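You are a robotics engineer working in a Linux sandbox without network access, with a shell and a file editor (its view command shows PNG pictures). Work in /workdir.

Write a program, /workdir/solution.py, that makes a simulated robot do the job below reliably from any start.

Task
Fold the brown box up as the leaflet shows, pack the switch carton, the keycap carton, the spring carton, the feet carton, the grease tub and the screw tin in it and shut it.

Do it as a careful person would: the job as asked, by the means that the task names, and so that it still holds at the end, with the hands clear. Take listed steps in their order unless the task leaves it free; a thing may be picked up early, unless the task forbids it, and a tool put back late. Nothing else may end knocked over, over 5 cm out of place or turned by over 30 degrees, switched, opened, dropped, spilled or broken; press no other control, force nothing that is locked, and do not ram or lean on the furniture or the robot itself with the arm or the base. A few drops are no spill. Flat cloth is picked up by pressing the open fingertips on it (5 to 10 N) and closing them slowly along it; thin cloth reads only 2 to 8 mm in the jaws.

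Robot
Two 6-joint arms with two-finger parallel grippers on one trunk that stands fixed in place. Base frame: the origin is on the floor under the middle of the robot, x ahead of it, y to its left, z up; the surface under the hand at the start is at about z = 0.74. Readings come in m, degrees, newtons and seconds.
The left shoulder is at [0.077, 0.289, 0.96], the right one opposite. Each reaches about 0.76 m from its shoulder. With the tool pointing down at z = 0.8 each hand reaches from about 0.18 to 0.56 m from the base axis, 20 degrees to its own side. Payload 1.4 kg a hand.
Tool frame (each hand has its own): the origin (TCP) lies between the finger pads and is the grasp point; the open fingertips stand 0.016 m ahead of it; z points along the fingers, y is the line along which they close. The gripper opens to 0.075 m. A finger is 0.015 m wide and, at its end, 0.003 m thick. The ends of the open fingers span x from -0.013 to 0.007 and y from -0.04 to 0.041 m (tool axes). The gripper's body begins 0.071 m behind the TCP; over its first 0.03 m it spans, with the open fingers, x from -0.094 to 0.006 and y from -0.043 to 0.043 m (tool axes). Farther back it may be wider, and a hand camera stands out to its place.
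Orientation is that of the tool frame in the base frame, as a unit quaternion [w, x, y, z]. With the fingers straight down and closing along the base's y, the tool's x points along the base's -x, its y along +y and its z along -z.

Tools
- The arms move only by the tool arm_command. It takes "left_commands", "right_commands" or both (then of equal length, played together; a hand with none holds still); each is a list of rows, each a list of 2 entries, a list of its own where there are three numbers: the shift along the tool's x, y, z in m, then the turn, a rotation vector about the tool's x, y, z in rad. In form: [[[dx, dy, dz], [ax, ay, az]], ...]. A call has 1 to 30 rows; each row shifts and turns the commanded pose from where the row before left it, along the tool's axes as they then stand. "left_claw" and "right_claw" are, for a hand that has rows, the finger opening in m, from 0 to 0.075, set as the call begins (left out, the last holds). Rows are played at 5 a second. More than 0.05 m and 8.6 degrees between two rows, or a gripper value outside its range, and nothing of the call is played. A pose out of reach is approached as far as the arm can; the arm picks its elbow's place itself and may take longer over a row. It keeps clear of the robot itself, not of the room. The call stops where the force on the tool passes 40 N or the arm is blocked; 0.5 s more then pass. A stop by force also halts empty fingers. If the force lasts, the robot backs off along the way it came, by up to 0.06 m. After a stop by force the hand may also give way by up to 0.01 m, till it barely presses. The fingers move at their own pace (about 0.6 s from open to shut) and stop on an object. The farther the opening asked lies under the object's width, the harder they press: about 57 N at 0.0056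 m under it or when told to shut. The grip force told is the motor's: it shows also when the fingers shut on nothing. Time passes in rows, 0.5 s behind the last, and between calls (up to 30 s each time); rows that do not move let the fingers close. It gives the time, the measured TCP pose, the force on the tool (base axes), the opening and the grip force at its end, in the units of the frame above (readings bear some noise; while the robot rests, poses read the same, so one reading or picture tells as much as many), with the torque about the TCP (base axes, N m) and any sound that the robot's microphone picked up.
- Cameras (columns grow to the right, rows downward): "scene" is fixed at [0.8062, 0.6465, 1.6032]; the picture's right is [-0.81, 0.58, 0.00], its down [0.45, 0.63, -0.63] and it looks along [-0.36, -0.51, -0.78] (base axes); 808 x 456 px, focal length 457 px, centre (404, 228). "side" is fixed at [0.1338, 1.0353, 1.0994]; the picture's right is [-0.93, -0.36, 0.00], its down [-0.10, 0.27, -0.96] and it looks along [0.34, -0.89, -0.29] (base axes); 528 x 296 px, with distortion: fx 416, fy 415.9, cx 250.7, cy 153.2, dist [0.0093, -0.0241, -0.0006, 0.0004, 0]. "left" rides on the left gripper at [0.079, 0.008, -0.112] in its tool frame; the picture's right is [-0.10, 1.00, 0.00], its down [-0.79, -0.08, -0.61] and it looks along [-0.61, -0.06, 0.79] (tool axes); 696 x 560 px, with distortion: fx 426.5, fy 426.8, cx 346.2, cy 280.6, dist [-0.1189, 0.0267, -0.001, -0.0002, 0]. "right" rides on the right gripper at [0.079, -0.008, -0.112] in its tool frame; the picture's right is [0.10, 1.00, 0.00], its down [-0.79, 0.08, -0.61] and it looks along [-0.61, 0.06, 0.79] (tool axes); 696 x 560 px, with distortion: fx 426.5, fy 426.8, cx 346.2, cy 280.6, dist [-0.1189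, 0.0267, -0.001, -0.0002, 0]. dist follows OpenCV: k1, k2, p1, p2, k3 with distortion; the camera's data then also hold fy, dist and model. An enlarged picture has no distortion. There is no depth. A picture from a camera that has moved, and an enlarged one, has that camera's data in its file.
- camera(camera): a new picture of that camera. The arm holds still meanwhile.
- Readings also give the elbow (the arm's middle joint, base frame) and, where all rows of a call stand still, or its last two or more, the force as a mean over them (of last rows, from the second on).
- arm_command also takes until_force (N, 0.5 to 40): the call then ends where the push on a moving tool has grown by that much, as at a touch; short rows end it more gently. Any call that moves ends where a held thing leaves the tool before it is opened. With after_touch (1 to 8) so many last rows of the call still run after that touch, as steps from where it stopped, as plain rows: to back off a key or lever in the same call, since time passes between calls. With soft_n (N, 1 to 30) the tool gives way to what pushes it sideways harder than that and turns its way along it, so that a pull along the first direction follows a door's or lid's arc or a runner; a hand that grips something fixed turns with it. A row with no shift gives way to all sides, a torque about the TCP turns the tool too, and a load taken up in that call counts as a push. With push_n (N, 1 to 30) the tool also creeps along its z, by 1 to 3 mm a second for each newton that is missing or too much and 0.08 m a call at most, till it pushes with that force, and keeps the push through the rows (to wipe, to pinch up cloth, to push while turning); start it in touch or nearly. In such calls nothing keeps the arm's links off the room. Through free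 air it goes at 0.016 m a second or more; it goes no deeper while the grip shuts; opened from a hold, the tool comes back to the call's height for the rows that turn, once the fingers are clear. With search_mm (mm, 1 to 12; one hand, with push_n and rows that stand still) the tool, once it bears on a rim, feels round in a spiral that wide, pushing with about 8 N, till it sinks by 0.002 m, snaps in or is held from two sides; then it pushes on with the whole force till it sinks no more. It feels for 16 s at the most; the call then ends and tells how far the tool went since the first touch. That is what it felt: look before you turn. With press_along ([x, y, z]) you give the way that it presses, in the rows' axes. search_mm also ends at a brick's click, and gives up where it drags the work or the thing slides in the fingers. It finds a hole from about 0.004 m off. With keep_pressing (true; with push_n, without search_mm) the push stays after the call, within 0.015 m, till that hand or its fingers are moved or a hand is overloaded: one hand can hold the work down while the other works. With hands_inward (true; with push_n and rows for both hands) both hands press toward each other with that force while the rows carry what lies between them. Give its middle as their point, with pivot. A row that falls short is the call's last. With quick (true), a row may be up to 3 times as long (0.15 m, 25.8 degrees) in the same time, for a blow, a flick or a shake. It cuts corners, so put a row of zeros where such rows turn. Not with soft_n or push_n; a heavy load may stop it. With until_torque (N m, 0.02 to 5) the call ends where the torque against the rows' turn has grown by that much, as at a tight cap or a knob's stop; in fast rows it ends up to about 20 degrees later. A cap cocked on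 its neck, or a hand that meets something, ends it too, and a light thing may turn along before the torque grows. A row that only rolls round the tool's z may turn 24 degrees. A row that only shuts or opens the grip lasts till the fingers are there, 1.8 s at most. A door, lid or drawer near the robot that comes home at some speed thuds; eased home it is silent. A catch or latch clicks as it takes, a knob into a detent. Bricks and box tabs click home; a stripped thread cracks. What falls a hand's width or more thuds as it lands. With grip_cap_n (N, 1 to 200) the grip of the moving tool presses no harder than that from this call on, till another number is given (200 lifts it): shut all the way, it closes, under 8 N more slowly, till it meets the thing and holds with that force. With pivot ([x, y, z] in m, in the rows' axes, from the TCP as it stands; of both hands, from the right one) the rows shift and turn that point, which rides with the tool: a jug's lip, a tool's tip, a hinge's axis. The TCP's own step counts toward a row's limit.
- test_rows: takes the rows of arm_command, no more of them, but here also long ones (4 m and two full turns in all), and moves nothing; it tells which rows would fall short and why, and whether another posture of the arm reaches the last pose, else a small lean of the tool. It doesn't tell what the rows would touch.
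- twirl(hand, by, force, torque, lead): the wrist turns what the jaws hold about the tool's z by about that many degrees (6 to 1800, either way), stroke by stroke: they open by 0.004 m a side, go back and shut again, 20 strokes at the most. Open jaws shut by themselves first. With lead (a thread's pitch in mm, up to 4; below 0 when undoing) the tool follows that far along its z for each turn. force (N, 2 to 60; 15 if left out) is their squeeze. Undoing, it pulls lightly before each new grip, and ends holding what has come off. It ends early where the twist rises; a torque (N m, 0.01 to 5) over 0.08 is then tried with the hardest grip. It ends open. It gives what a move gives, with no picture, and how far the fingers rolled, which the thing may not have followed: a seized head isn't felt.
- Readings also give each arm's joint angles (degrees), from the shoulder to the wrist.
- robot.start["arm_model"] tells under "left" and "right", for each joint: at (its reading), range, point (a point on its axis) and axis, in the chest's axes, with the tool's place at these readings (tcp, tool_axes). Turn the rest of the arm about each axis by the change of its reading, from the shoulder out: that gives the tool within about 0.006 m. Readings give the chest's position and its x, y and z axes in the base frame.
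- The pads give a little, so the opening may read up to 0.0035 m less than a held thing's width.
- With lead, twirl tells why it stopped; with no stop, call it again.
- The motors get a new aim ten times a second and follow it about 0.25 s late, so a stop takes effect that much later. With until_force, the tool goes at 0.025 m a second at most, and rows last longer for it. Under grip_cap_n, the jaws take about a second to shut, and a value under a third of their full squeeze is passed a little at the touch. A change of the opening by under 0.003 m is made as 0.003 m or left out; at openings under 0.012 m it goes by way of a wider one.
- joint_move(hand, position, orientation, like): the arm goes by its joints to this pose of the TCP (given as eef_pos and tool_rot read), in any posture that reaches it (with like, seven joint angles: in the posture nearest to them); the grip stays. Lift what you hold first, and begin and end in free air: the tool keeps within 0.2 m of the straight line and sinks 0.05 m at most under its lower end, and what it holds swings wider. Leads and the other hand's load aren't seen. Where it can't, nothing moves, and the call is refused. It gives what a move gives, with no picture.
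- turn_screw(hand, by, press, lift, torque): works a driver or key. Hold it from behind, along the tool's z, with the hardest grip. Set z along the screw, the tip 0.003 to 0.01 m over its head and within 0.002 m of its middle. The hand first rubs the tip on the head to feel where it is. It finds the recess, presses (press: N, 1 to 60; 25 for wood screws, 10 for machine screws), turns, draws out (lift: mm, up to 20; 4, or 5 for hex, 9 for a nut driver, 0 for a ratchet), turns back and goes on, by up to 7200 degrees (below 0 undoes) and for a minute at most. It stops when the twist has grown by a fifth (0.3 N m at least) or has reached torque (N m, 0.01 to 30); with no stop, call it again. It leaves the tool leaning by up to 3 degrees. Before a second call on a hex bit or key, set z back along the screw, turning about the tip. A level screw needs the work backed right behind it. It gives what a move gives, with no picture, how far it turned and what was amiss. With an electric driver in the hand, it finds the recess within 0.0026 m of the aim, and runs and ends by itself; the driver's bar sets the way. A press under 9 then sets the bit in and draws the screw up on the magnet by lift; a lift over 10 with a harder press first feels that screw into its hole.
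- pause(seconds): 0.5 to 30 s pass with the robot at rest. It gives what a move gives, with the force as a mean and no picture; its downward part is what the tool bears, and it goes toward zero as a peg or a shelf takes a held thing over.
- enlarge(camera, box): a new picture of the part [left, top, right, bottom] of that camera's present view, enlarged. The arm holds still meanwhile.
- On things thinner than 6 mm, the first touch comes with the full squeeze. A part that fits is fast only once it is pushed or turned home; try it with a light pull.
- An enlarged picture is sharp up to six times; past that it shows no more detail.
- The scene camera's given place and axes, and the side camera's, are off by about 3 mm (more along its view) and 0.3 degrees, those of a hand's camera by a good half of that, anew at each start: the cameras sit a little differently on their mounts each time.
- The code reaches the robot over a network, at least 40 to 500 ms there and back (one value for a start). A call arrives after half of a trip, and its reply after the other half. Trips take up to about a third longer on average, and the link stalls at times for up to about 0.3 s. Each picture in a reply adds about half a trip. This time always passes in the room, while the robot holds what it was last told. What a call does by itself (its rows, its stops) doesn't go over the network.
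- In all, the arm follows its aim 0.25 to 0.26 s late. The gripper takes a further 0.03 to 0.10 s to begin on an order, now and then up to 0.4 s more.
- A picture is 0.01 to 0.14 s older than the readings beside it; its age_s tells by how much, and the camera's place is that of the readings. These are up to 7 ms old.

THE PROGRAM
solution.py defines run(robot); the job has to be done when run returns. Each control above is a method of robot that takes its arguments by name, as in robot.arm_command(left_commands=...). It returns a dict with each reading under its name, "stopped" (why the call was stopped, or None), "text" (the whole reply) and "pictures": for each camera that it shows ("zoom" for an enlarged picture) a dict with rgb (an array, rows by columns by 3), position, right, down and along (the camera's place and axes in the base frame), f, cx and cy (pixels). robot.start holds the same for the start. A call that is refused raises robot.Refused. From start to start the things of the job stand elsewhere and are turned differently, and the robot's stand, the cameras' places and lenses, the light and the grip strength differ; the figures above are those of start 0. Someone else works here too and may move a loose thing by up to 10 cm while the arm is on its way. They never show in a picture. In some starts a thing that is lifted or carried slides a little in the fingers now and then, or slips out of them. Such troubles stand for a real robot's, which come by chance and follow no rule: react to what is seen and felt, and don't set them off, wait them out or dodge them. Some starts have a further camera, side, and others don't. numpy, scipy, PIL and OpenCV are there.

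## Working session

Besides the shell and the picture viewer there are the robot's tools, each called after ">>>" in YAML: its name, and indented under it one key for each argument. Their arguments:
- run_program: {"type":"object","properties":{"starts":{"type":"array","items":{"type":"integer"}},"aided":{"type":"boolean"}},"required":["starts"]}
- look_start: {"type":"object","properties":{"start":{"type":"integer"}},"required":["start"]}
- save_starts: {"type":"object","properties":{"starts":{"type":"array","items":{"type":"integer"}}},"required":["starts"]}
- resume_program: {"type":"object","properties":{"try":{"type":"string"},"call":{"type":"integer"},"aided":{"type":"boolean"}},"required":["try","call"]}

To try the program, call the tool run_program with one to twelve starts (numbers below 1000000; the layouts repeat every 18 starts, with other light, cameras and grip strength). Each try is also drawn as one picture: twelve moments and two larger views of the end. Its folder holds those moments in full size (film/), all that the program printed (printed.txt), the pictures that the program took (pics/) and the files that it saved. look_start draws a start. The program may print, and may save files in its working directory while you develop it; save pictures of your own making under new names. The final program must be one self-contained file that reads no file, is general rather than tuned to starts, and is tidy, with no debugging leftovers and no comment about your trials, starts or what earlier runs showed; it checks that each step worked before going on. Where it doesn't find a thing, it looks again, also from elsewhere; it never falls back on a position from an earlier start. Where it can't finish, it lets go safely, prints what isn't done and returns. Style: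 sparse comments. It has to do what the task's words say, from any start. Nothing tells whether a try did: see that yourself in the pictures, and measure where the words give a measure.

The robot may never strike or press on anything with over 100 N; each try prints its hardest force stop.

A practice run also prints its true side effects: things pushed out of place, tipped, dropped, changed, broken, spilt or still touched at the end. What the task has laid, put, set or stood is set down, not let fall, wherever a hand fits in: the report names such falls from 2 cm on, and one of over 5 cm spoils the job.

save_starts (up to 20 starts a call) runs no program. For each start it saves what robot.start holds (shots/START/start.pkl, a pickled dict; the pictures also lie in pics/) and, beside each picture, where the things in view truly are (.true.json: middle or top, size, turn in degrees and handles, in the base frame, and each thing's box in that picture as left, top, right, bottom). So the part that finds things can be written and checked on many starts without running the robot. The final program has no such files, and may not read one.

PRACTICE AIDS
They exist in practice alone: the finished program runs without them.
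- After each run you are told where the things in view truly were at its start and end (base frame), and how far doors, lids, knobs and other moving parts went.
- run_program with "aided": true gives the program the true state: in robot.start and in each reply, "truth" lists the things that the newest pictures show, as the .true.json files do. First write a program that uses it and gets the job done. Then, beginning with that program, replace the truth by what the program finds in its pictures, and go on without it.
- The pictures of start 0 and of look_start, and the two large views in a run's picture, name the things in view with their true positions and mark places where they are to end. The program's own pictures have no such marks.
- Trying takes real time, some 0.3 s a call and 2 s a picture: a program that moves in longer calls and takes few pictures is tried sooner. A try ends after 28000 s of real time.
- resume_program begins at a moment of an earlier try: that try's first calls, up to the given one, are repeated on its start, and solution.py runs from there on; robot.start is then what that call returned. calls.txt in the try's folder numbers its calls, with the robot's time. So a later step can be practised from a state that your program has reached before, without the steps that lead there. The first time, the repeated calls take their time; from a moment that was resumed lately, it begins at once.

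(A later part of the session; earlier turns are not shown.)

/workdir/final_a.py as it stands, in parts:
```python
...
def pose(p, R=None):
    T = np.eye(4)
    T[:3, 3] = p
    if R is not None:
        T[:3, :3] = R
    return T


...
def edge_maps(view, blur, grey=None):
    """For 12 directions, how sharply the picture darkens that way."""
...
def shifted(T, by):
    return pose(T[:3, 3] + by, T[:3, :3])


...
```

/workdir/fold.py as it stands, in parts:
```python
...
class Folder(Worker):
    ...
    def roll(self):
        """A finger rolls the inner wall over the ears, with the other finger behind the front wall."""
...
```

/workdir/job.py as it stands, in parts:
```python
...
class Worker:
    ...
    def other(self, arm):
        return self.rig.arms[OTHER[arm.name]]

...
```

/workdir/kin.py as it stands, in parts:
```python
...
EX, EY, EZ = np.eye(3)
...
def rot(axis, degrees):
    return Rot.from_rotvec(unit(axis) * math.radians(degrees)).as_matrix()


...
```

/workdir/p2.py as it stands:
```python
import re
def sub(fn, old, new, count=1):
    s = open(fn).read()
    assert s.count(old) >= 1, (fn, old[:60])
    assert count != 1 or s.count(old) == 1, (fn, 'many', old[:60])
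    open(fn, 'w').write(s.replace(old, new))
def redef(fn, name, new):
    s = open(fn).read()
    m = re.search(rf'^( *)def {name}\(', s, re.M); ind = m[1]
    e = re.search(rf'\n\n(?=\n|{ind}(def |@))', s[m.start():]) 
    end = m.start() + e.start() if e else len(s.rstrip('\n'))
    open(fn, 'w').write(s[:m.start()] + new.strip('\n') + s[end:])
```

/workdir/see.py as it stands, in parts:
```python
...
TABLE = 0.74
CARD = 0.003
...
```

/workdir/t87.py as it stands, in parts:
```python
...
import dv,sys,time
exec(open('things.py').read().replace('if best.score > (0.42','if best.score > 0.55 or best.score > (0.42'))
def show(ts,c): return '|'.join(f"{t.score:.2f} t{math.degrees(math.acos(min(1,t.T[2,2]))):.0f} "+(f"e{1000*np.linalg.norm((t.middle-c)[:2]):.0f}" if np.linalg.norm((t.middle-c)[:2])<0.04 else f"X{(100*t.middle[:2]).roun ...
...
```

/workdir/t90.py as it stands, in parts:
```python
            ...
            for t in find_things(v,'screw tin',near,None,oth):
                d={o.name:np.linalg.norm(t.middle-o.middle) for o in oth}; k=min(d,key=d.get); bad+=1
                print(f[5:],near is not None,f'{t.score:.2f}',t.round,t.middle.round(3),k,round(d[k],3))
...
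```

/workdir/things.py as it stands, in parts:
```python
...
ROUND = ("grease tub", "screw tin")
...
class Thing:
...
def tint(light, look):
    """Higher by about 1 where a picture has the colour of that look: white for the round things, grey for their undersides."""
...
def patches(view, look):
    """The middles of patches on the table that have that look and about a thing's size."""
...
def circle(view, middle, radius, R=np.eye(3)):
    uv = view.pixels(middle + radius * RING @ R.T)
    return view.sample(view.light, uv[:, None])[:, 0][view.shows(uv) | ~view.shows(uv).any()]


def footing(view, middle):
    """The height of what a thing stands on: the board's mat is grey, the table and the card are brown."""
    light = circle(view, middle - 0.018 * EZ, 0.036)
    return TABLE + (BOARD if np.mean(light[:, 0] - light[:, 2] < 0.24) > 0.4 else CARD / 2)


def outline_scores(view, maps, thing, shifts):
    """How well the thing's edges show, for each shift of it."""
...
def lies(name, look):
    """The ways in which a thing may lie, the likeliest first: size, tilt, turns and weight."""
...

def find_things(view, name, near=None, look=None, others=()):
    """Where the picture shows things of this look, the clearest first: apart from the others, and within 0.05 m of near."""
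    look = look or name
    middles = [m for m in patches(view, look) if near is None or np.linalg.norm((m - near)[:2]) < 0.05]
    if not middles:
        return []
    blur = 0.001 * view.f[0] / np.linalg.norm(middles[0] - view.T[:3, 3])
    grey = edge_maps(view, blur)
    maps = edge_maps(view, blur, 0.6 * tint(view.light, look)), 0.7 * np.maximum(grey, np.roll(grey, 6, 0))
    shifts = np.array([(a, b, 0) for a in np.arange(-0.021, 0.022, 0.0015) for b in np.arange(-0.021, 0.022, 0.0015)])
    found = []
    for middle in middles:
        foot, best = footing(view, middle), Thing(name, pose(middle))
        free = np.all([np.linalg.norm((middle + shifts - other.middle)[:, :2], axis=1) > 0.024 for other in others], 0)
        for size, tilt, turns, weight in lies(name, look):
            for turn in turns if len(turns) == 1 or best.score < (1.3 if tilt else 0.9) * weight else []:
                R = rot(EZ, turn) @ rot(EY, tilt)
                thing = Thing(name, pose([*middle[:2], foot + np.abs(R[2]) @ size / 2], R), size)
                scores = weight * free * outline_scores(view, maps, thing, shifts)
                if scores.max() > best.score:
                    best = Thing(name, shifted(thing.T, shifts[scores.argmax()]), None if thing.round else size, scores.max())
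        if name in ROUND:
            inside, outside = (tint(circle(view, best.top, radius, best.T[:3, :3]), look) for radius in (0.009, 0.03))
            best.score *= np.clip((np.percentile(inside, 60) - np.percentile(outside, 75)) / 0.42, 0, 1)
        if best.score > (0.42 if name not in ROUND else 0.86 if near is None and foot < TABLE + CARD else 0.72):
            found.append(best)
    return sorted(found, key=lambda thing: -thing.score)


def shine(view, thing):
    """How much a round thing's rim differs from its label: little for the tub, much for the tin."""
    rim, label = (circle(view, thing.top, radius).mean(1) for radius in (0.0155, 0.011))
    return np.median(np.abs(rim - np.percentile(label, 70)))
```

```bash
cd /workdir && python3 - <<'E'
from p2 import *
redef('things.py','find_things','''def find_things(view, name, near=None, look=None, others=()):
    """Where the picture shows things of this look, the clearest first: apart from the others, and within 0.05 m of near."""
    look = look or name
    middles = [m for m in patches(view, look) if near is None or np.linalg.norm((m - near)[:2]) < 0.05]
    if not middles:
        return []
    blur = 0.001 * view.f[0] / np.linalg.norm(middles[0] - view.T[:3, 3])
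    grey = edge_maps(view, blur)
    maps = edge_maps(view, blur, 0.6 * tint(view.light, look)), 0.7 * np.maximum(grey, np.roll(grey, 6, 0))
    grid = np.array([(a, b, 0) for a in np.arange(-0.021, 0.022, 0.0015) for b in np.arange(-0.021, 0.022, 0.0015)])

    def best_fit(middle, shifts):
        foot, best = footing(view, middle), Thing(name, pose(middle))
        for size, tilt, turns, weight in lies(name, look) if len(shifts) else ():
            for turn in turns if len(turns) == 1 or best.score < (1.3 if tilt else 0.9) * weight else ():
                R = rot(EZ, turn) @ rot(EY, tilt)
                thing = Thing(name, pose([*middle[:2], foot + np.abs(R[2]) @ size / 2], R), size)
                scores = weight * outline_scores(view, maps, thing, shifts)
                if scores.max() > best.score:
                    best = Thing(name, shifted(thing.T, shifts[scores.argmax()]), None if thing.round else size, scores.max())
        if name in ROUND:
            inside, outside = (tint(circle(view, best.top, radius, best.T[:3, :3]), look) for radius in (0.009, 0.03))
            best.score *= np.clip((np.percentile(inside, 60) - np.percentile(outside, 75)) / 0.42, 0, 1)
        return [best] if best.score > (0.42 if name not in ROUND else 0.86 if near is None and foot < TABLE + CARD else 0.72) else []

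    found = []
    for middle in middles:
        for thing in best_fit(middle, grid):
            found.append(thing)
            # Two round things that touch make one patch.
            if name in ROUND and np.linalg.norm((thing.middle - middle)[:2]) > 0.008:
                found += best_fit(middle, grid[np.linalg.norm((middle + grid - thing.middle)[:, :2], axis=1) > 0.03])
    found = [thing for thing in found if all(np.linalg.norm(thing.middle - other.middle) > 0.024 for other in others)]
    return sorted(found, key=lambda thing: -thing.score)
''')
E
cat >> t90.py <<'E'
E
sed -i "s/d={o.name:np.linalg.norm(t.middle-o.middle) for o in oth}; k=min(d,key=d.get); bad+=1/d={o.name:np.linalg.norm(t.middle-o.middle) for o in oth}; k=min(d,key=d.get); bad+=1; k+=' old' if any(np.linalg.norm(t.middle-u.middle)<0.003 for u in OLD['find_things'](v,'screw tin',near)) else ' NEW'; d[k]=d[k[:-4]]/" t90.py
sed -i "2a OLD=dict(globals()); exec(open('things_v4.py').read(),OLD)" t90.py
export OMP_NUM_THREADS=1; python3 t90.py 0 > o1.txt 2>&1 & python3 t90.py 1 > o2.txt 2>&1; wait; cat o1.txt o2.txt | cut -c1-200 | head -60
```

```text
922 [([0.45, 0.056, 0.762], 131)] [[], []]
940 [([0.45, 0.056, 0.762], 131)] [[], [([0.469, 0.062, 0.75], 0.9, False)]]
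962 [([0.458, 0.066, 0.752], 180)] [[([0.47, 0.068, 0.75], 1.25, False)], [([0.471, 0.067, 0.75], 1.26, False)]]
992 [([0.446, 0.067, 0.752], 180)] [[([0.456, 0.068, 0.75], 0.97, False)], [([0.456, 0.067, 0.75], 1.04, False)]]
1060 [([0.439, 0.064, 0.752], 180)] [[([0.451, 0.066, 0.75], 1.2, False)], [([0.452, 0.065, 0.75], 1.23, False)]]
1114 [([0.439, 0.064, 0.752], 180)] [[([0.443, 0.06, 0.761], 1.13, False)], [([0.451, 0.064, 0.75], 1.25, False)]]
1165 [([0.454, 0.095, 0.752], 180)] [[], []]
1169 [([0.454, 0.095, 0.752], 180)] [[], [([0.452, 0.098, 0.76], 0.76, True)]]
100_start55/things728.pkl False 0.74 True [0.329 0.133 0.761] keycap carton old 0.025
100_start58/things688.pkl False 0.78 True [0.332 0.136 0.761] keycap carton old 0.027
100_start64/things652.pkl False 1.27 True [ 0.537 -0.182  0.761] screw tin old 0.025
100_start64/things652.pkl False 0.79 True [ 0.462 -0.087  0.761] grease tub old 0.024
100_start64/things652.pkl True 1.04 True [ 0.462 -0.087  0.761] grease tub old 0.024
100_start69/things739.pkl False 0.75 True [0.325 0.134 0.761] keycap carton old 0.024
30 views 6 false
100_start54/things724.pkl False 1.14 True [0.31  0.179 0.75 ] keycap carton old 0.037
100_start54/things724.pkl False 0.90 True [0.35  0.131 0.75 ] keycap carton old 0.025
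30 views 2 false
```

```bash
cd /workdir && ls && wc -l kin.py see.py things.py act.py job.py fold.py pack.py final_a.py && cat mk.sh && cat e95.py e96.py
```

```text
__pycache__
act.py
all.py
b1.pkl
b2.pkl
b3.pkl
b_lid.pkl
b_new.pkl
b_old.pkl
bench.py
bench2.py
bench3.py
cal.pkl
d.py
dev.py
devbase.py
devvis.py
dr.sh
dry.py
dry18.txt
dv.py
e1.py
e10.py
e11.py
e12.py
e13.py
e14.py
e15.py
e16.py
e17.py
e2.py
e3.py
e4.py
e5.py
e6.py
e7.py
e70.py
e71.py
e72.py
e8.py
e80.py
e81.py
e82.py
e83.py
e84.py
e85.py
e9.py
e90.py
e91.py
e92.py
e93.py
e94.py
e95.py
e96.py
ed.py
ed2.py
ed3.py
ed4.py
exp.py
exp1.py
exp2.py
fallen.py
final.py
final_a.py
fold.py
fold_old.py
fold_v2.py
fold_v3.py
fold_v4.py
h1.py
h2.py
head.txt
job.py
job_v4.py
kin.py
last.sh
lg.sh
lg2.sh
lib.py
log.txt
mk.sh
o1.txt
o2.txt
p1.py
p2.py
p3.py
pack.py
pack_v4.py
pics
pp.py
probe.npy
runs
see.py
see_v1.py
see_v2.py
sh.py
sheet0.png
shots
solution.py
specs
start0
strict.py
sum.py
t1.py
t10.py
t11.py
t12.py
t13.py
t14.py
t15.py
t16.py
t17.py
t18.py
t19.py
t2.py
t20.py
t21.py
t22.py
t23.py
t24.py
t25.py
t26.py
t27.py
t28.py
t29.py
t3.py
t30.py
t31.py
t32.py
t33.py
t34.py
t35.py
t36.py
t37.py
t38.py
t39.py
t4.py
t40.py
t5.py
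t50.py
t51.py
t52.py
t53.py
t6.py
t60.py
t61.py
t62.py
t63.py
t64.py
t7.py
t70.py
t71.py
t72.py
t73.py
t74.py
t8.py
t80.py
t81.py
t82.py
t83.py
t84.py
t85.py
t86.py
t87.py
t88.py
t89.py
t9.py
t90.py
things.py
things_v1.py
things_v4.py
tidy.py
tl.sh
tmp.png
tmp1.png
tmp2.png
tv.py
v.py
vis.py
   133 kin.py
   510 see.py
   166 things.py
   324 act.py
   404 job.py
   718 fold.py
   327 pack.py
  2459 final_a.py
  5041 total
#!/bin/bash
# usage: mk.sh exp.py [run checkpoint]
cd /workdir
if [ -n "$2" ]; then R="('$2','$3')"; grep -h "CHECKPOINT $3 " runs/$2/log.txt; else R=None; fi
(cat kin.py see.py things.py act.py job.py fold.py pack.py devvis.py dev.py; echo "RESUME=$R"; cat $1) > solution.py
python3 -m py_compile solution.py
def dump(job, view, tag):
    t = {x['name']: x for x in job.rig.truth}
    pickle.dump(dict(rgb=cv2.imencode('.png', view.rgb)[1], T=view.T, f=view.f, centre=view.centre, dist=view.dist, hidden=cv2.imencode('.png', view.hidden)[1],
                     box=dict(job.box), offset=job.offset, truth=t, tag=tag, known={k: (v.T, v.size) for k, v in job.known().items()}), open(f'drop{job.rig.calls}.pkl', 'wb'))
def experiment(job):
    job.last = 1
    job.work()
    rng = np.random.default_rng(int(1e5 * abs(job.start0['right_eef_pos'][0])) + int(1e4 * abs(job.start0['right_contact_force'][0])))
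    rig, arm = job.rig, job.right
    job.rest(job.left); job.make_room()
    job.stocktake()
    job.stock = BOARD + 0.002
    job.berth = lambda *a: None
    for name in ROUND[::-1]:
        try:
            if name not in job.loose: log('no', name); continue
            held = job.take(name)
            if not held: continue
            thing, turn, lean = held
            rel = inv(gripping(thing, turn, lean)) @ thing.T
            want = rng.choice([90, 125]); where = rng.choice(['mat', 'table', 'card'])
            log('want', name, want, where)
            options = []
            for k in range(40000):
                R = Rot.random(random_state=rng).as_matrix()
                tilt = math.degrees(math.acos((R @ rel[:3, :3])[2, 2]))
                if not (abs(tilt - want) < 12 or want > 100 and tilt > want): continue
                p = thing.middle[:2] + rng.normal(size=2) * 0.01 if where == 'mat' else np.array([rng.uniform(0.38, 0.52), rng.uniform(-0.02, 0.03)]) if where == 'table' else job.box.frame[:2, 3] + [0, -0.02] + rng.normal(size=2) * 0.02
                h = rng.uniform(0.0, 0.07)
                T = pose([*p, TABLE + 0.03 + (BOARD if where == 'mat' else 0) + h], R @ rel[:3, :3]) @ inv(rel)
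                options.append((600 * h, arm, T, [(T, 0.06, job.box)]))
                if len(options) > 2500: break
            T = job.choose(options, (), 'drop')[1]
            job.travel(arm, T)
            rig.grip(arm, 0.06, 4)
            arm.load = arm.load[:0]
            job.withdraw(arm)
        except Trouble as e:
            log('T', e); job.let_go()
    for place in [((400, -130, 950), 0, 0), ((380, 30, 930), 10, 45), ((460, -170, 920), 15, 20), ((300, -60, 950), 0, 30), ((380, 110, 940), 15, 50), None]:
        T = job.home(arm) if place is None else at(place[0], leaning(place[1], place[2], place[2] + 90))
        if arm.room(arm.joints(T)) < 3 or job.gap(arm, arm.joints(T), OPEN) < 0.01: log('skip', place); continue
        job.travel(arm, T, OPEN)
        view = rig.picture("right") if place else rig.picture("scene", np.array([0.46, 0.0, TABLE]), 0.5)
        dump(job, view, str(place))
    SHOTS.append(('end', view.rgb))
    log('END', [(x['name'], {k: v for k, v in x.items() if k not in ('name', 'box')}) for x in rig.truth if x['name'] in ROUND])
def experiment(job):
    rig = job.rig
    d = pickle.load(open('/workdir/runs/100_start54/ck_12.pkl', 'rb'))['job']
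    job.box = Box(d['box'][1]).but(x=0.372 - job.offset[0], y=0.108 - job.offset[1], yaw=-4)
    job.locked, job.first, job.stock = d['locked'][1], 12, BOARD + 0.002
    job.holds, job.weight, job.inward = {}, None, set()
    for arm in (job.left, job.right):
        arm.update(rig.robot.start); arm.restart(); arm.adrift = True; arm.fix = np.eye(4); arm.claw = arm.opening
    rig.calls = 896
    job.look(job.left, job.right, afar=True, back=LOST, lid=4, tuck=LOST)
    job.rest(job.left, False)
    job.handled = set(SIZES)
    B = job.box.frame
    job.packed['grease tub'] = Thing('grease tub', pose([0.039, -0.022, 0.0115]))
    job.work()
    snap(job, 'end', size=0.4)
```

```bash
cd /workdir && cat pack.py
```

```text
# ---------------------------------------------------------------- packing

BERTHS = {"switch carton": (46, 36), "keycap carton": (-56, 36), "spring carton": (-5, 42),
          "feet carton": (-56, -28), "grease tub": (50, -28), "screw tin": (-2, -26)}


def gripping(thing, turn, lean, lift=0.0):
    """The pose that holds a thing by its sides, turned and leaning that far."""
    low = max(0.003, thing.size[2] - 0.02) + 0.008 * math.sin(math.radians(lean))
    return at(1000 * (thing.middle + EZ * (low + lift - thing.size[2] / 2)), thing.T[:3, :3] @ rot(EZ, turn) @ leaning(lean, 0, 90))


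def inside(thing, margin=0.0):
    """Whether a thing, given in the box's frame, keeps clear of where the wings and the tuck go."""
    half = thing.size / 2 + 0.003 * thing.tilted if thing.round else np.abs(thing.T[:3, :3]) @ thing.size / 2
    (x, y, _), (dx, dy, _) = thing.middle, half + margin
    return abs(x) + dx < 0.088 and y - dy > -0.06 and y + dy < 0.08


class Job(Folder):
    def note(self, thing):
        own = thing.at(inv(self.box.frame) @ thing.T)
        self.forget(thing.name)
        if inside(own):
            self.packed[thing.name] = own
        else:
            self.loose[thing.name] = thing

    def forget(self, name):
        self.loose.pop(name, None)
        self.packed.pop(name, None)

    def known(self):
        return {name: thing.at(self.box.frame @ thing.T) for name, thing in self.packed.items()} | self.loose

    def stocktake(self):
        """Looks, from one place after another, for the things whose place isn't known."""
        arm, views = self.right, []
        places = [((400, -130, 945), 4, 0), ((380, 30, 930), 10, 45), ((460, -170, 920), 15, 20), None,
                  ((330, -280, 950), 0, -20), ((300, -60, 950), 0, 30), ((480, -30, 930), 25, 35), ((400, 70, 900), 25, 55)]
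        for place in places:
            missing = [name for name in SIZES if name not in self.known()]
            if not missing:
                return
            if place is None:
                self.rest(arm, False, GROUND[20:170:10, 110:330:10].reshape(-1, 3))
                view = self.rig.picture("scene", np.array([0.46, -0.02, TABLE]), 0.5)
            else:
                T = at(place[0], leaning(place[1], place[2], place[2] + 90))
                if arm.room(arm.joints(T)) < 3 or self.gap(arm, arm.joints(T), OPEN) < 0.01:
                    continue
                self.travel(arm, T, OPEN)
                view = self.rig.picture("right")
            views.append(view)
            for name in missing:
                found = find_things(view, name, others=self.known().values())
                if name == ROUND[0] and ROUND[1] in missing:
                    found = sorted(found[:2], key=lambda thing: shine(view, thing))
                    if len(found) < 2 or place in places[:3] and shine(view, found[1]) - shine(view, found[0]) < 0.03:
                        found = []
                elif name == ROUND[1] and ROUND[0] not in self.known():
                    found = []
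                if found:
                    self.note(found[0])
            keep(self, view)
        for name in ROUND:
            if name not in self.known():
                self.find_fallen(name, views)

    def find_fallen(self, name, views):
        """Notes a round thing whose label doesn't show, if two of the views agree on its place."""
        found = [thing for view in views for thing in find_things(view, name, None, BARE, self.known().values())]
        agreeing = [[other.score for other in found if np.linalg.norm(other.middle - thing.middle) < 0.025] for thing in found]
        best = max(zip(found, agreeing), key=lambda pair: sum(pair[1]) + pair[0].score, default=(None, []))
        log('fallen', name, [(t.middle.round(3).tolist(), round(t.score, 2), bool(t.tilted)) for t in found])
        if len(best[1]) > 1:
            self.handled.add(name)
            self.note(best[0])

    def spot(self, name, near):
        """Finds a thing anew with the hand's camera, near where it was."""
        view = self.rig.picture("right")
        self.forget(name)
        others = self.known().values() if name in ROUND else ()
        found = find_things(view, name, near, others=others)
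        if not found and name in ROUND and name in self.handled:
            found = find_things(view, name, near, BARE, others)
        if found:
            self.note(min(found, key=lambda thing: np.linalg.norm(thing.middle - near)))
        keep(self, view, name)
        return bool(found)

    def berth(self, thing, turn, lean, within=200):
        """A place in the box's frame for a thing held that way, within so many mm of its own berth."""
        arm, options, points = self.right, [], next(thing.edges()) * [1, 1, 0]
        for spot in itertools.product(range(-62, 63, 6), range(-36, 57, 6)):
            off = {name: math.dist(spot, middle) for name, middle in BERTHS.items()}
            for yaw in range(0, 360, 30 if thing.round else 90) if off[thing.name] < within else ():
                own = thing.at(pose([*np.divide(spot, 1000), (CARD + thing.size[2]) / 2], rot(EZ, yaw - turn)))
                room = min([0.02] + [other.gap(apply(own.T, points)) for other in self.packed.values()])
                if inside(own, 0.006) and room > 0.005:
                    placed = own.at(self.box.frame @ own.T)
                    options.append((1.5 * min(off[thing.name], 25 + min(off.values())) + 1200 * (0.02 - room), arm, own,
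                                    [(gripping(placed, turn, lean, lift), thing.width(turn) + 0.008, self.box) for lift in (0, 0.035, 0.08)]))
        return self.choose(options, ("table", "base", thing.name), f"a place for the {thing.name}")[1]

    def grip_for(self, thing):
        """How to take a thing so that it can also be set into the box: turn, lean, opening."""
        arm = self.right
        for within, lean, axis in itertools.product((11, 19, 200), (15, 25, 30, 5, 35, 42), (0,) if thing.round else (0, 90)):
            width = thing.size[1 - axis // 90]
            options = [(300 * (0.024 - more) + 5 * np.linalg.norm(rotvec(arm.goal[:3, :3].T @ gripping(thing, turn, lean)[:3, :3])),
                        arm, (turn, lean, width + more), [(gripping(thing, turn, lean, lift), width + more, self.box) for lift in (0, 0.07)])
                       for turn in range(axis, 360, 15 if thing.round else 180) for more in (0.024, 0.012)]
            try:
                way = self.choose(options, ("table", "board", "base", thing.name), f"the {thing.name}")[1]
                self.berth(thing, *way[:2], within)
                return way
            except NoWay:
                continue
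        raise NoWay(f"no hand gets at the {thing.name}")

    def take(self, name):
        """Lifts a thing by its sides; gives where it stood and how it is held, or None if it isn't where it was."""
        rig, arm = self.rig, self.right
        arm.contact, arm.fix = TIP, np.eye(4)
        for _ in range(4):
            thing = self.loose[name]
            turn, lean, opening = self.grip_for(thing)
            self.travel(arm, gripping(thing, turn, lean, 0.07), opening)
            if not self.spot(name, thing.middle) or name in self.packed or self.loose[name].tilted:
                return None
            seen = self.loose[name]
            turn += min((0,) if seen.round else (0, 180), key=lambda by: -np.trace(gripping(seen, turn + by, lean)[:3, :3].T @ arm.goal[:3, :3]))
            if np.linalg.norm(seen.middle - thing.middle) < 0.012 and (seen.size == thing.size).all() and \
                    np.linalg.norm(rotvec(gripping(seen, turn, lean)[:3, :3].T @ arm.goal[:3, :3])) < 0.25:
                break
        else:
            raise Trouble(f"the {name} isn't seen clearly")
        self.forget(name)
        rig.move(arm, gripping(seen, turn, lean, 0.03), step=0.015)
        rig.settle(arm, 0.0015)
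        rig.move(arm, gripping(seen, turn, lean), step=0.008)
        if arm.miss[2] > 0.002:
            rig.move(arm, shifted(arm.goal, -min(arm.miss[2], 0.008) * EZ), step=0.004)
        rig.grip(arm, 0.0, 7, grip_cap_n=20)
        state(self, arm)
        on_edge = name in ROUND and name in self.handled and abs(arm.opening - min(seen.size)) < 0.004
        if abs(arm.opening - seen.width(turn)) > 0.006 and not on_edge:
            raise Trouble(f"the {name} was missed")
        self.handled.add(name)
        arm.load = apply(inv(gripping(seen, turn, lean)) @ seen.T, block(*np.outer(seen.size, (-0.5, 0, 0.5))))
        rig.move(arm, gripping(seen, turn, lean, 0.012), gripping(seen, turn, lean, 0.06), step=0.01)
        return seen, turn, lean

    def set_down(self, thing, turn, lean):
        rig, arm = self.rig, self.right
        self.travel(arm, gripping(thing, turn, lean, 0.08))
        if arm.opening < 0.012:
            arm.load = arm.load[:0]
            raise Trouble(f"the {thing.name} has slipped out of the fingers")
        rig.move(arm, gripping(thing, turn, lean, 0.03), step=0.015)
        rig.settle(arm, 0.0015, 2)
        rig.move(arm, gripping(thing, turn, lean, 0.008), gripping(thing, turn, lean, -0.002), step=0.005)
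        state(self, arm)
        rig.grip(arm, min(arm.opening + 0.009, OPEN), 3)
        arm.load = arm.load[:0]
        rig.move(arm, gripping(thing, turn, lean, 0.025), step=0.008)
        rig.move(arm, gripping(thing, turn, lean, 0.08), step=0.015)
        rig.grip(arm, OPEN)
        self.spot(thing.name, thing.middle)

    def stow(self, thing, turn, lean):
        """Sets a lifted thing down in the box or, failing that, back where it stood."""
        arm = self.right

        def berth():
            own = self.berth(thing, turn, lean)
            self.travel(arm, gripping(own.at(self.box.frame @ own.T), turn, lean, 0.08))
            before = self.box
            self.look(arm)
            own = self.berth(thing, turn, lean) if apart(before, self.box) > 0.01 else own
            return own.at(self.box.frame @ own.T)

        for attempt in range(4):
            try:
                return self.set_down(berth() if attempt < 2 else thing, turn, lean)
            except Trouble as trouble:
                log('TROUBLE stow', trouble)
                if attempt == 3 or not len(arm.load):
                    raise
                print(f"Trouble setting the {thing.name} down: {trouble}.")

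    def rake(self, name):
        """Presses the shut fingers on a thing that can't be taken as it lies and draws it into the open; a tilted one falls flat."""
        rig, arm, thing = self.rig, self.right, self.loose[name]
        others = [other for other in self.known().values() if other is not thing]
        points = apply(thing.T, np.r_[next(thing.edges()), next(thing.edges()) * [1, 1, -1]])

        def tool(R, by):
            return at(1000 * (thing.middle + EZ * (np.abs(thing.T[2, :3]) @ thing.size / 2) + by), R)

        def room(shift):
            return min([0.015, card_gap(self.box, points + shift, NAMES[1:]), thing.middle[0] + shift[0] - EDGE - 0.025]
                       + [other.gap(points + shift) + 0.005 for other in others])

        options = []
        for way in RING[::3]:
            shift = way * (0.045 if thing.tilted else 0.025)
            cost = -1500 * (room(shift / 2) + room(shift)) - 25 * abs(way @ thing.T[:3, 2])
            for lean, toward, turn in itertools.product((0, 15, 30), (0, 40, 80), range(0, 360, 45)):
                R = leaning(lean, toward, turn)
                keys = [(tool(R, 0.06 * EZ), OPEN, self.box)] + [(tool(R, u * shift), 0, self.box) for u in (0, 1)]
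                options.append((cost + 0.1 * lean + 3 * np.linalg.norm(rotvec(arm.goal[:3, :3].T @ R)), arm, (R, shift), keys))
        R, shift = self.choose(options, ("table", "board", "base", name), f"the top of the {name}")[1]
        arm.contact, arm.fix = TIP, np.eye(4)
        self.travel(arm, tool(R, 0.06 * EZ), OPEN)
        if not self.spot(name, thing.middle) or name in self.packed or np.linalg.norm(self.loose[name].middle - thing.middle) > 0.025:
            return
        thing = self.loose.pop(name)
        rig.grip(arm, 0.0, 4, grip_cap_n=200)
        rig.move(arm, tool(R, 0.02 * EZ), step=0.012)
        rig.settle(arm, 0.0015)
        while arm.miss[2] < 0.006 and apply(arm.goal, TIP)[2] > thing.middle[2] - 0.004:
            rig.move(arm, shifted(arm.goal, -0.004 * EZ))
        state(self, arm); snap(self, 'rake', 1000 * apply(inv(self.box.frame), thing.middle), 0.2); log('rake', shift, thing.tilted)
        rig.move(arm, shifted(arm.goal, shift), step=0.006)
        state(self, arm); snap(self, 'raked', 1000 * apply(inv(self.box.frame), thing.middle), 0.2)
        rig.move(arm, tool(R, shift + 0.06 * EZ), step=0.012)
        self.look()

    def pack(self, name):
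        self.unhand()
        for _ in range(5):
            self.bring("packing", 0.025)
            self.stocktake()
            self.stock = BOARD + 0.002
            if name in self.packed:
                return
            if name not in self.loose:
                raise Trouble(f"the {name} is nowhere to be seen")
            own = self.loose[name].at(inv(self.box.frame) @ self.loose[name].T)
            boxed = (np.abs(own.middle[:2]) < (0.1, 0.07)).all()
            if boxed and self.attempt > 3:
                self.forget(name)
                self.packed[name] = own
                return
            try:
                held = self.rake(name) if own.tilted else self.take(name)
            except NoWay:
                if own.tilted or not boxed and self.attempt < 2:
                    raise
                held = self.rake(name)
            if held:
                self.stow(*held)
        raise Trouble(f"the {name} doesn't get into the box")

    def lay_down(self, arm):
        """Lowers what a hand carries till it meets whatever lies below."""
        if arm.adrift:
            self.rig.swing(arm, arm.now)
        while arm.miss[2] < 0.004 and apply(arm.goal, arm.load)[:, 2].min() > TABLE:
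            self.rig.move(arm, shifted(arm.goal, -0.005 * EZ))

    def let_go(self):
        """Opens both hands and takes them out of the way; the one that holds the box down lowers it and goes last."""
        rig = self.rig
        if list(self.holds) == [self.right] and "front" not in self.locked:
            # An inner wall that springs back would clamp the fingers, and the box would rise with them.
            with contextlib.suppress(Trouble):
                self.weigh(self.left, [("lid", x, 160) for x in (0, -50, 50)], 9)
        if len(self.right.load):
            with contextlib.suppress(Trouble):
                self.lay_down(self.right)
        last = self.weight or next(iter(self.holds), self.left)
        arms = (self.other(last), last)
        self.box = self.box.but({name: 90 for name in NAMES[1:] if self.box[name] > 110})
        for arm in arms:
            if arm is last and arm in self.holds and abs(self.box["roll"]) > 5 and not arm.adrift:
                with contextlib.suppress(Trouble):
                    self.steer([arm], self.box.but(z=0, roll=0, pitch=0), degrees=2)
            self.holds.pop(arm, None)
            arm.load = arm.load[:0]
            with contextlib.suppress(Trouble):
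                rig.press(arm, 0 * EZ, 4)
                rig.grip(arm, min(arm.opening + 0.02, OPEN), grip_cap_n=200)
            with contextlib.suppress(Trouble):
                if arm.adrift:
                    rig.swing(arm, arm.now)
                if self.gap(arm, arm.q, arm.claw) < 0.025 or arm.now[2, 3] < TABLE + 0.06:
                    self.withdraw(arm)
        self.box, self.weight = self.box.but(z=0, roll=0, pitch=0), None
        for arm in arms + arms[:1]:
            with contextlib.suppress(Trouble):
                self.rest(arm)

    def work(self):
        ears, lid = [name for name in NAMES if name.endswith("ear")], ["back", "lid", "tuck"]
        steps = [("finding the blank", self.survey, []), ("raising the sides", self.sides, ["near", "far"]),
                 ("folding the ears in", self.ears, ears), ("making the front wall", self.wall, ["near", "front", "rim", "inner"]),
                 ("raising the lid", self.back, lid), ("folding the wings", self.wings, lid + ["near wing", "far wing"]),
                 ("folding the tuck", self.tuck, lid)]
        steps += [(f"packing the {name}", functools.partial(self.pack, name), []) for name in SIZES]
        steps += [("shutting the box", self.shut, lid)]
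        for i, (what, step, creases) in enumerate(steps):
            if i < self.first: continue  # dev
            for self.attempt in range(6):
                try:
                    if self.attempt and i:
                        spreads = {name: 4 if name in ("rim", "inner", "lid") else LOST for name in creases if name not in self.locked}
                        self.look(*[self.left, self.right] * bool(spreads or self.attempt > 2), afar=True, **spreads)
                    step()
                    break
                except Exception as trouble:
                    print(f"Trouble {what}: {trouble}.")
                    if not isinstance(trouble, Trouble): log(__import__('traceback').format_exc()[-900:])  # dev
                    log('TROUBLE', what, trouble); snap(self, 'trouble', size=0.5); state(self, self.left); state(self, self.right)
                    if STRICT: raise  # dev
                    self.let_go()
            else:
                print("Not done: " + ", ".join(step[0] for step in steps[i:]) + ".")
                return
            self.first = i + 1; save(self, str(i))  # dev
            if i == self.last: return  # dev
        print("The box is folded, packed and shut.")
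```

```bash
cd /workdir && cat all.py && cat dev.py | head -90 && cat sum.py
```

```text
def experiment(job):
    job.work()
    snap(job,'end',size=0.4)


import pickle, os
LOG = open('log.txt', 'w')
def log(*a):
    print(*[x.round(2) if isinstance(x, np.ndarray) else round(x, 4) if isinstance(x, float) else x for x in a], file=LOG, flush=True)
_call = Rig.call
def _counted(self, control, **k):
    self.calls = getattr(self, 'calls', 0) + 1
    r = _call(self, control, **k)
    if 'truth' in r: self.truth = r['truth']
    if r.get('text'):
        for l in r['text'].split('\n'):
            if not l.startswith(('left_', 'right_', 'chest', 'clock', 'left joints', 'right joints', 'taken', 'stops so far')) and 'times; it has' not in l: log('   TEXT', self.calls, l)
    return r
Rig.call = _counted
def _plain(o):
    if isinstance(o, Box): return ('Box', dict(o))
    if isinstance(o, View): return ('View', {k: v for k, v in o.__dict__.items() if k not in ('light',)})
    if isinstance(o, Arm): return ('Arm', o.name)
    if isinstance(o, Grasp): return ('Grasp', (o.name, o.r, o.along, o.slant, o.flip, o.inset))
    if isinstance(o, dict) and o and all(isinstance(t, Thing) for t in o.values()): return ('Things', {k: (t.name, t.T, t.size) for k, t in o.items()})
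    if isinstance(o, dict) and o and all(isinstance(t, Grasp) for t in o.values()): return ('Holds', {k.name: _plain(t)[1] for k, t in o.items()})
    return ('raw', o)
def save(job, name):
    d = dict(calls=job.rig.calls, start=job.start0,
             arms={n: {k: v for k, v in a.__dict__.items() if k != 'chain'} for n, a in job.rig.arms.items()},
             fixed={n: v.T for n, v in job.rig.fixed.items()},
             job={k: _plain(v) for k, v in job.__dict__.items() if k not in ('rig', 'left', 'right', 'start0')})
    pickle.dump(d, open(f'ck_{name}.pkl', 'wb')); log('CHECKPOINT', name, 'call', job.rig.calls)
def begin(robot):
    if not RESUME:
        job = Job(robot); job.start0 = {k: v for k, v in robot.start.items()}; job.rig.calls = 0
        return job
    d = pickle.load(open(f'/workdir/runs/{RESUME[0]}/ck_{RESUME[1]}.pkl', 'rb'))
    class Fake:
        start = d['start']
    job = Job(Fake); job.rig.robot = robot; job.start0 = d['start']; job.rig.calls = d['calls']
    for n, a in job.rig.arms.items(): a.__dict__.update(d['arms'][n])
    for n, T in d['fixed'].items(): job.rig.fixed[n].T = T
    for k, (kind, v) in d['job'].items(): setattr(job, k, Box(v) if kind == 'Box' else job.rig.arms[v] if kind == 'Arm' else Grasp(*v) if kind == 'Grasp' else {n: Thing(*t) for n, t in v.items()} if kind == 'Things' else {job.rig.arms[n]: Grasp(*t) for n, t in v.items()} if kind == 'Holds' else v)
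    return job
SHOTS = []
def snap(job, label, around=(0, 0, 30), size=0.25, cams=('scene',), truth=True):
    for c in cams:
        v = job.rig.picture(c, apply(job.box.frame, np.array(around) / 1000), size) if c not in OTHER else job.rig.picture(c)
        SHOTS.append((label, v.rgb))
    msg = ''
    if truth and getattr(job.rig, 'truth', None):
        try:
            tb = true_box(job.rig.truth); b = [t for t in job.rig.truth if t['name'] == 'brown box'][0]
            msg = f"x {tb['x']:.4f} y {tb['y']:.4f} yaw {tb['yaw']:.1f} z {b['centre'][2]} tilt {b.get('tilt')} " + ' '.join(f'{k}={tb[k]:.0f}' for k in tb.known if abs(tb[k]) > 0.5)
            job.tb = tb
        except Exception as e: msg = repr(e)
    log(f'[{len(SHOTS) - 1}]', label, '|', short(msg))
def short(m):
    for a in ('near', 'far'):
        for b in ('front', 'back'): m = m.replace(f'{a} {b} ear', a[0] + b[0] + 'e')
    return m
def state(job, arm):
    Bi = inv(job.box.frame)
    log('    ', arm.name, 'tip', (1000 * apply(Bi @ arm.now, arm.contact)).round(1), 'lag', (1000 * Bi[:3, :3] @ (apply(arm.now, arm.contact) - apply(arm.goal, arm.contact))).round(1), 'push', (Bi[:3, :3] @ arm.push).round(1), 'F', (Bi[:3, :3] @ arm.force).round(1), 'open', round(1000 * arm.opening, 1), 'grip', (job.rig.reply or {}).get(arm.name + '_grasp_force'))
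def finish(cols=3, width=540):
    if SHOTS:
        ims = [cv2.resize(s[1], None, fx=width / s[1].shape[1], fy=width / s[1].shape[1], interpolation=cv2.INTER_AREA) if s[1].shape[1] / s[1].shape[0] > 1.5 else cv2.resize(s[1][:440], (int(width * 0.564 * 696 / 440), int(width * 0.564)), interpolation=cv2.INTER_AREA) for s in SHOTS]
        for k in range(0, len(ims), 12):
            tile(ims[k:k + 12], f'sheet{k // 12}.png', cols, 1.0, [f'{i} {s[0]}' for i, s in enumerate(SHOTS)][k:k + 12])
        for i, s in enumerate(SHOTS): Image.fromarray(s[1]).save(f'shot{i}.jpg', quality=90)
def run(robot):
    import traceback
    job = begin(robot)
    try:
        experiment(job)
    except Exception:
        log(traceback.format_exc()[-900:]); print('FAILED')
    finally:
        finish()
def check(job, views, report, free, arm):
    msg = ''
    if getattr(job.rig, 'truth', None):
        try:
            tb = true_box(job.rig.truth); b = job.box
            msg = f"err {1000*(b['x']-tb['x']):.1f} {1000*(b['y']-tb['y']):.1f} {b['yaw']-tb['yaw']:.1f} " + ' '.join(f"{k}={b[k]:.0f}/{tb[k]:.0f}" if k in tb.known else f"{k}={b[k]:.0f}/?" for k in NAMES[1:] if k in free or (k in tb.known and abs(b[k] - tb[k]) > 4))
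        except Exception as e: msg = repr(e)
    else: msg = ' '.join(f"{k}={job.box[k]:.3g}" for k in free)
    fx = (1000 * (apply(arm.fix, arm.now[:3, 3]) - arm.now[:3, 3])).round(1) if arm else ''
    log('look', job.rig.calls, ' '.join(f'{share(r):.2f}/{int(r[1].sum())}' for r in report), fx, short(msg))
    if KEEPVIEWS:
        pickle.dump(dict(views=[dict(rgb=cv2.imencode('.jpg', v.rgb, [1, 95])[1], T=v.T, f=v.f, centre=v.centre, dist=v.dist, hidden=cv2.imencode('.png', v.hidden)[1]) for v in views], box=dict(job.box), free=free, truth=getattr(job.rig, 'truth', None)), open(f'look{job.rig.calls}.pkl', 'wb'))
KEEPVIEWS = True
import sys,glob,os,re
n=int(sys.argv[1]); pat=sys.argv[2] if len(sys.argv)>2 else 'TROUBLE|Traceback|Error|TEXT'
runs=sorted(glob.glob('/workdir/runs/*'),key=lambda d:int(os.path.basename(d).split('_')[0]))[-n:]
for d in runs:
    L=open(d+'/log.txt').read().split('\n') if os.path.exists(d+'/log.txt') else []
    print('==',os.path.basename(d),' '.join(f'{l.split()[1]}:{l.split()[3]}' for l in L if l.startswith('CHECKPOINT')))
    for l in [l for l in L if re.search(pat,l) and 'stops so far' not in l][:25]:
        print('  ',re.sub(r'np\.\w+','',l)[:int(sys.argv[3]) if len(sys.argv)>3 else 150])
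```

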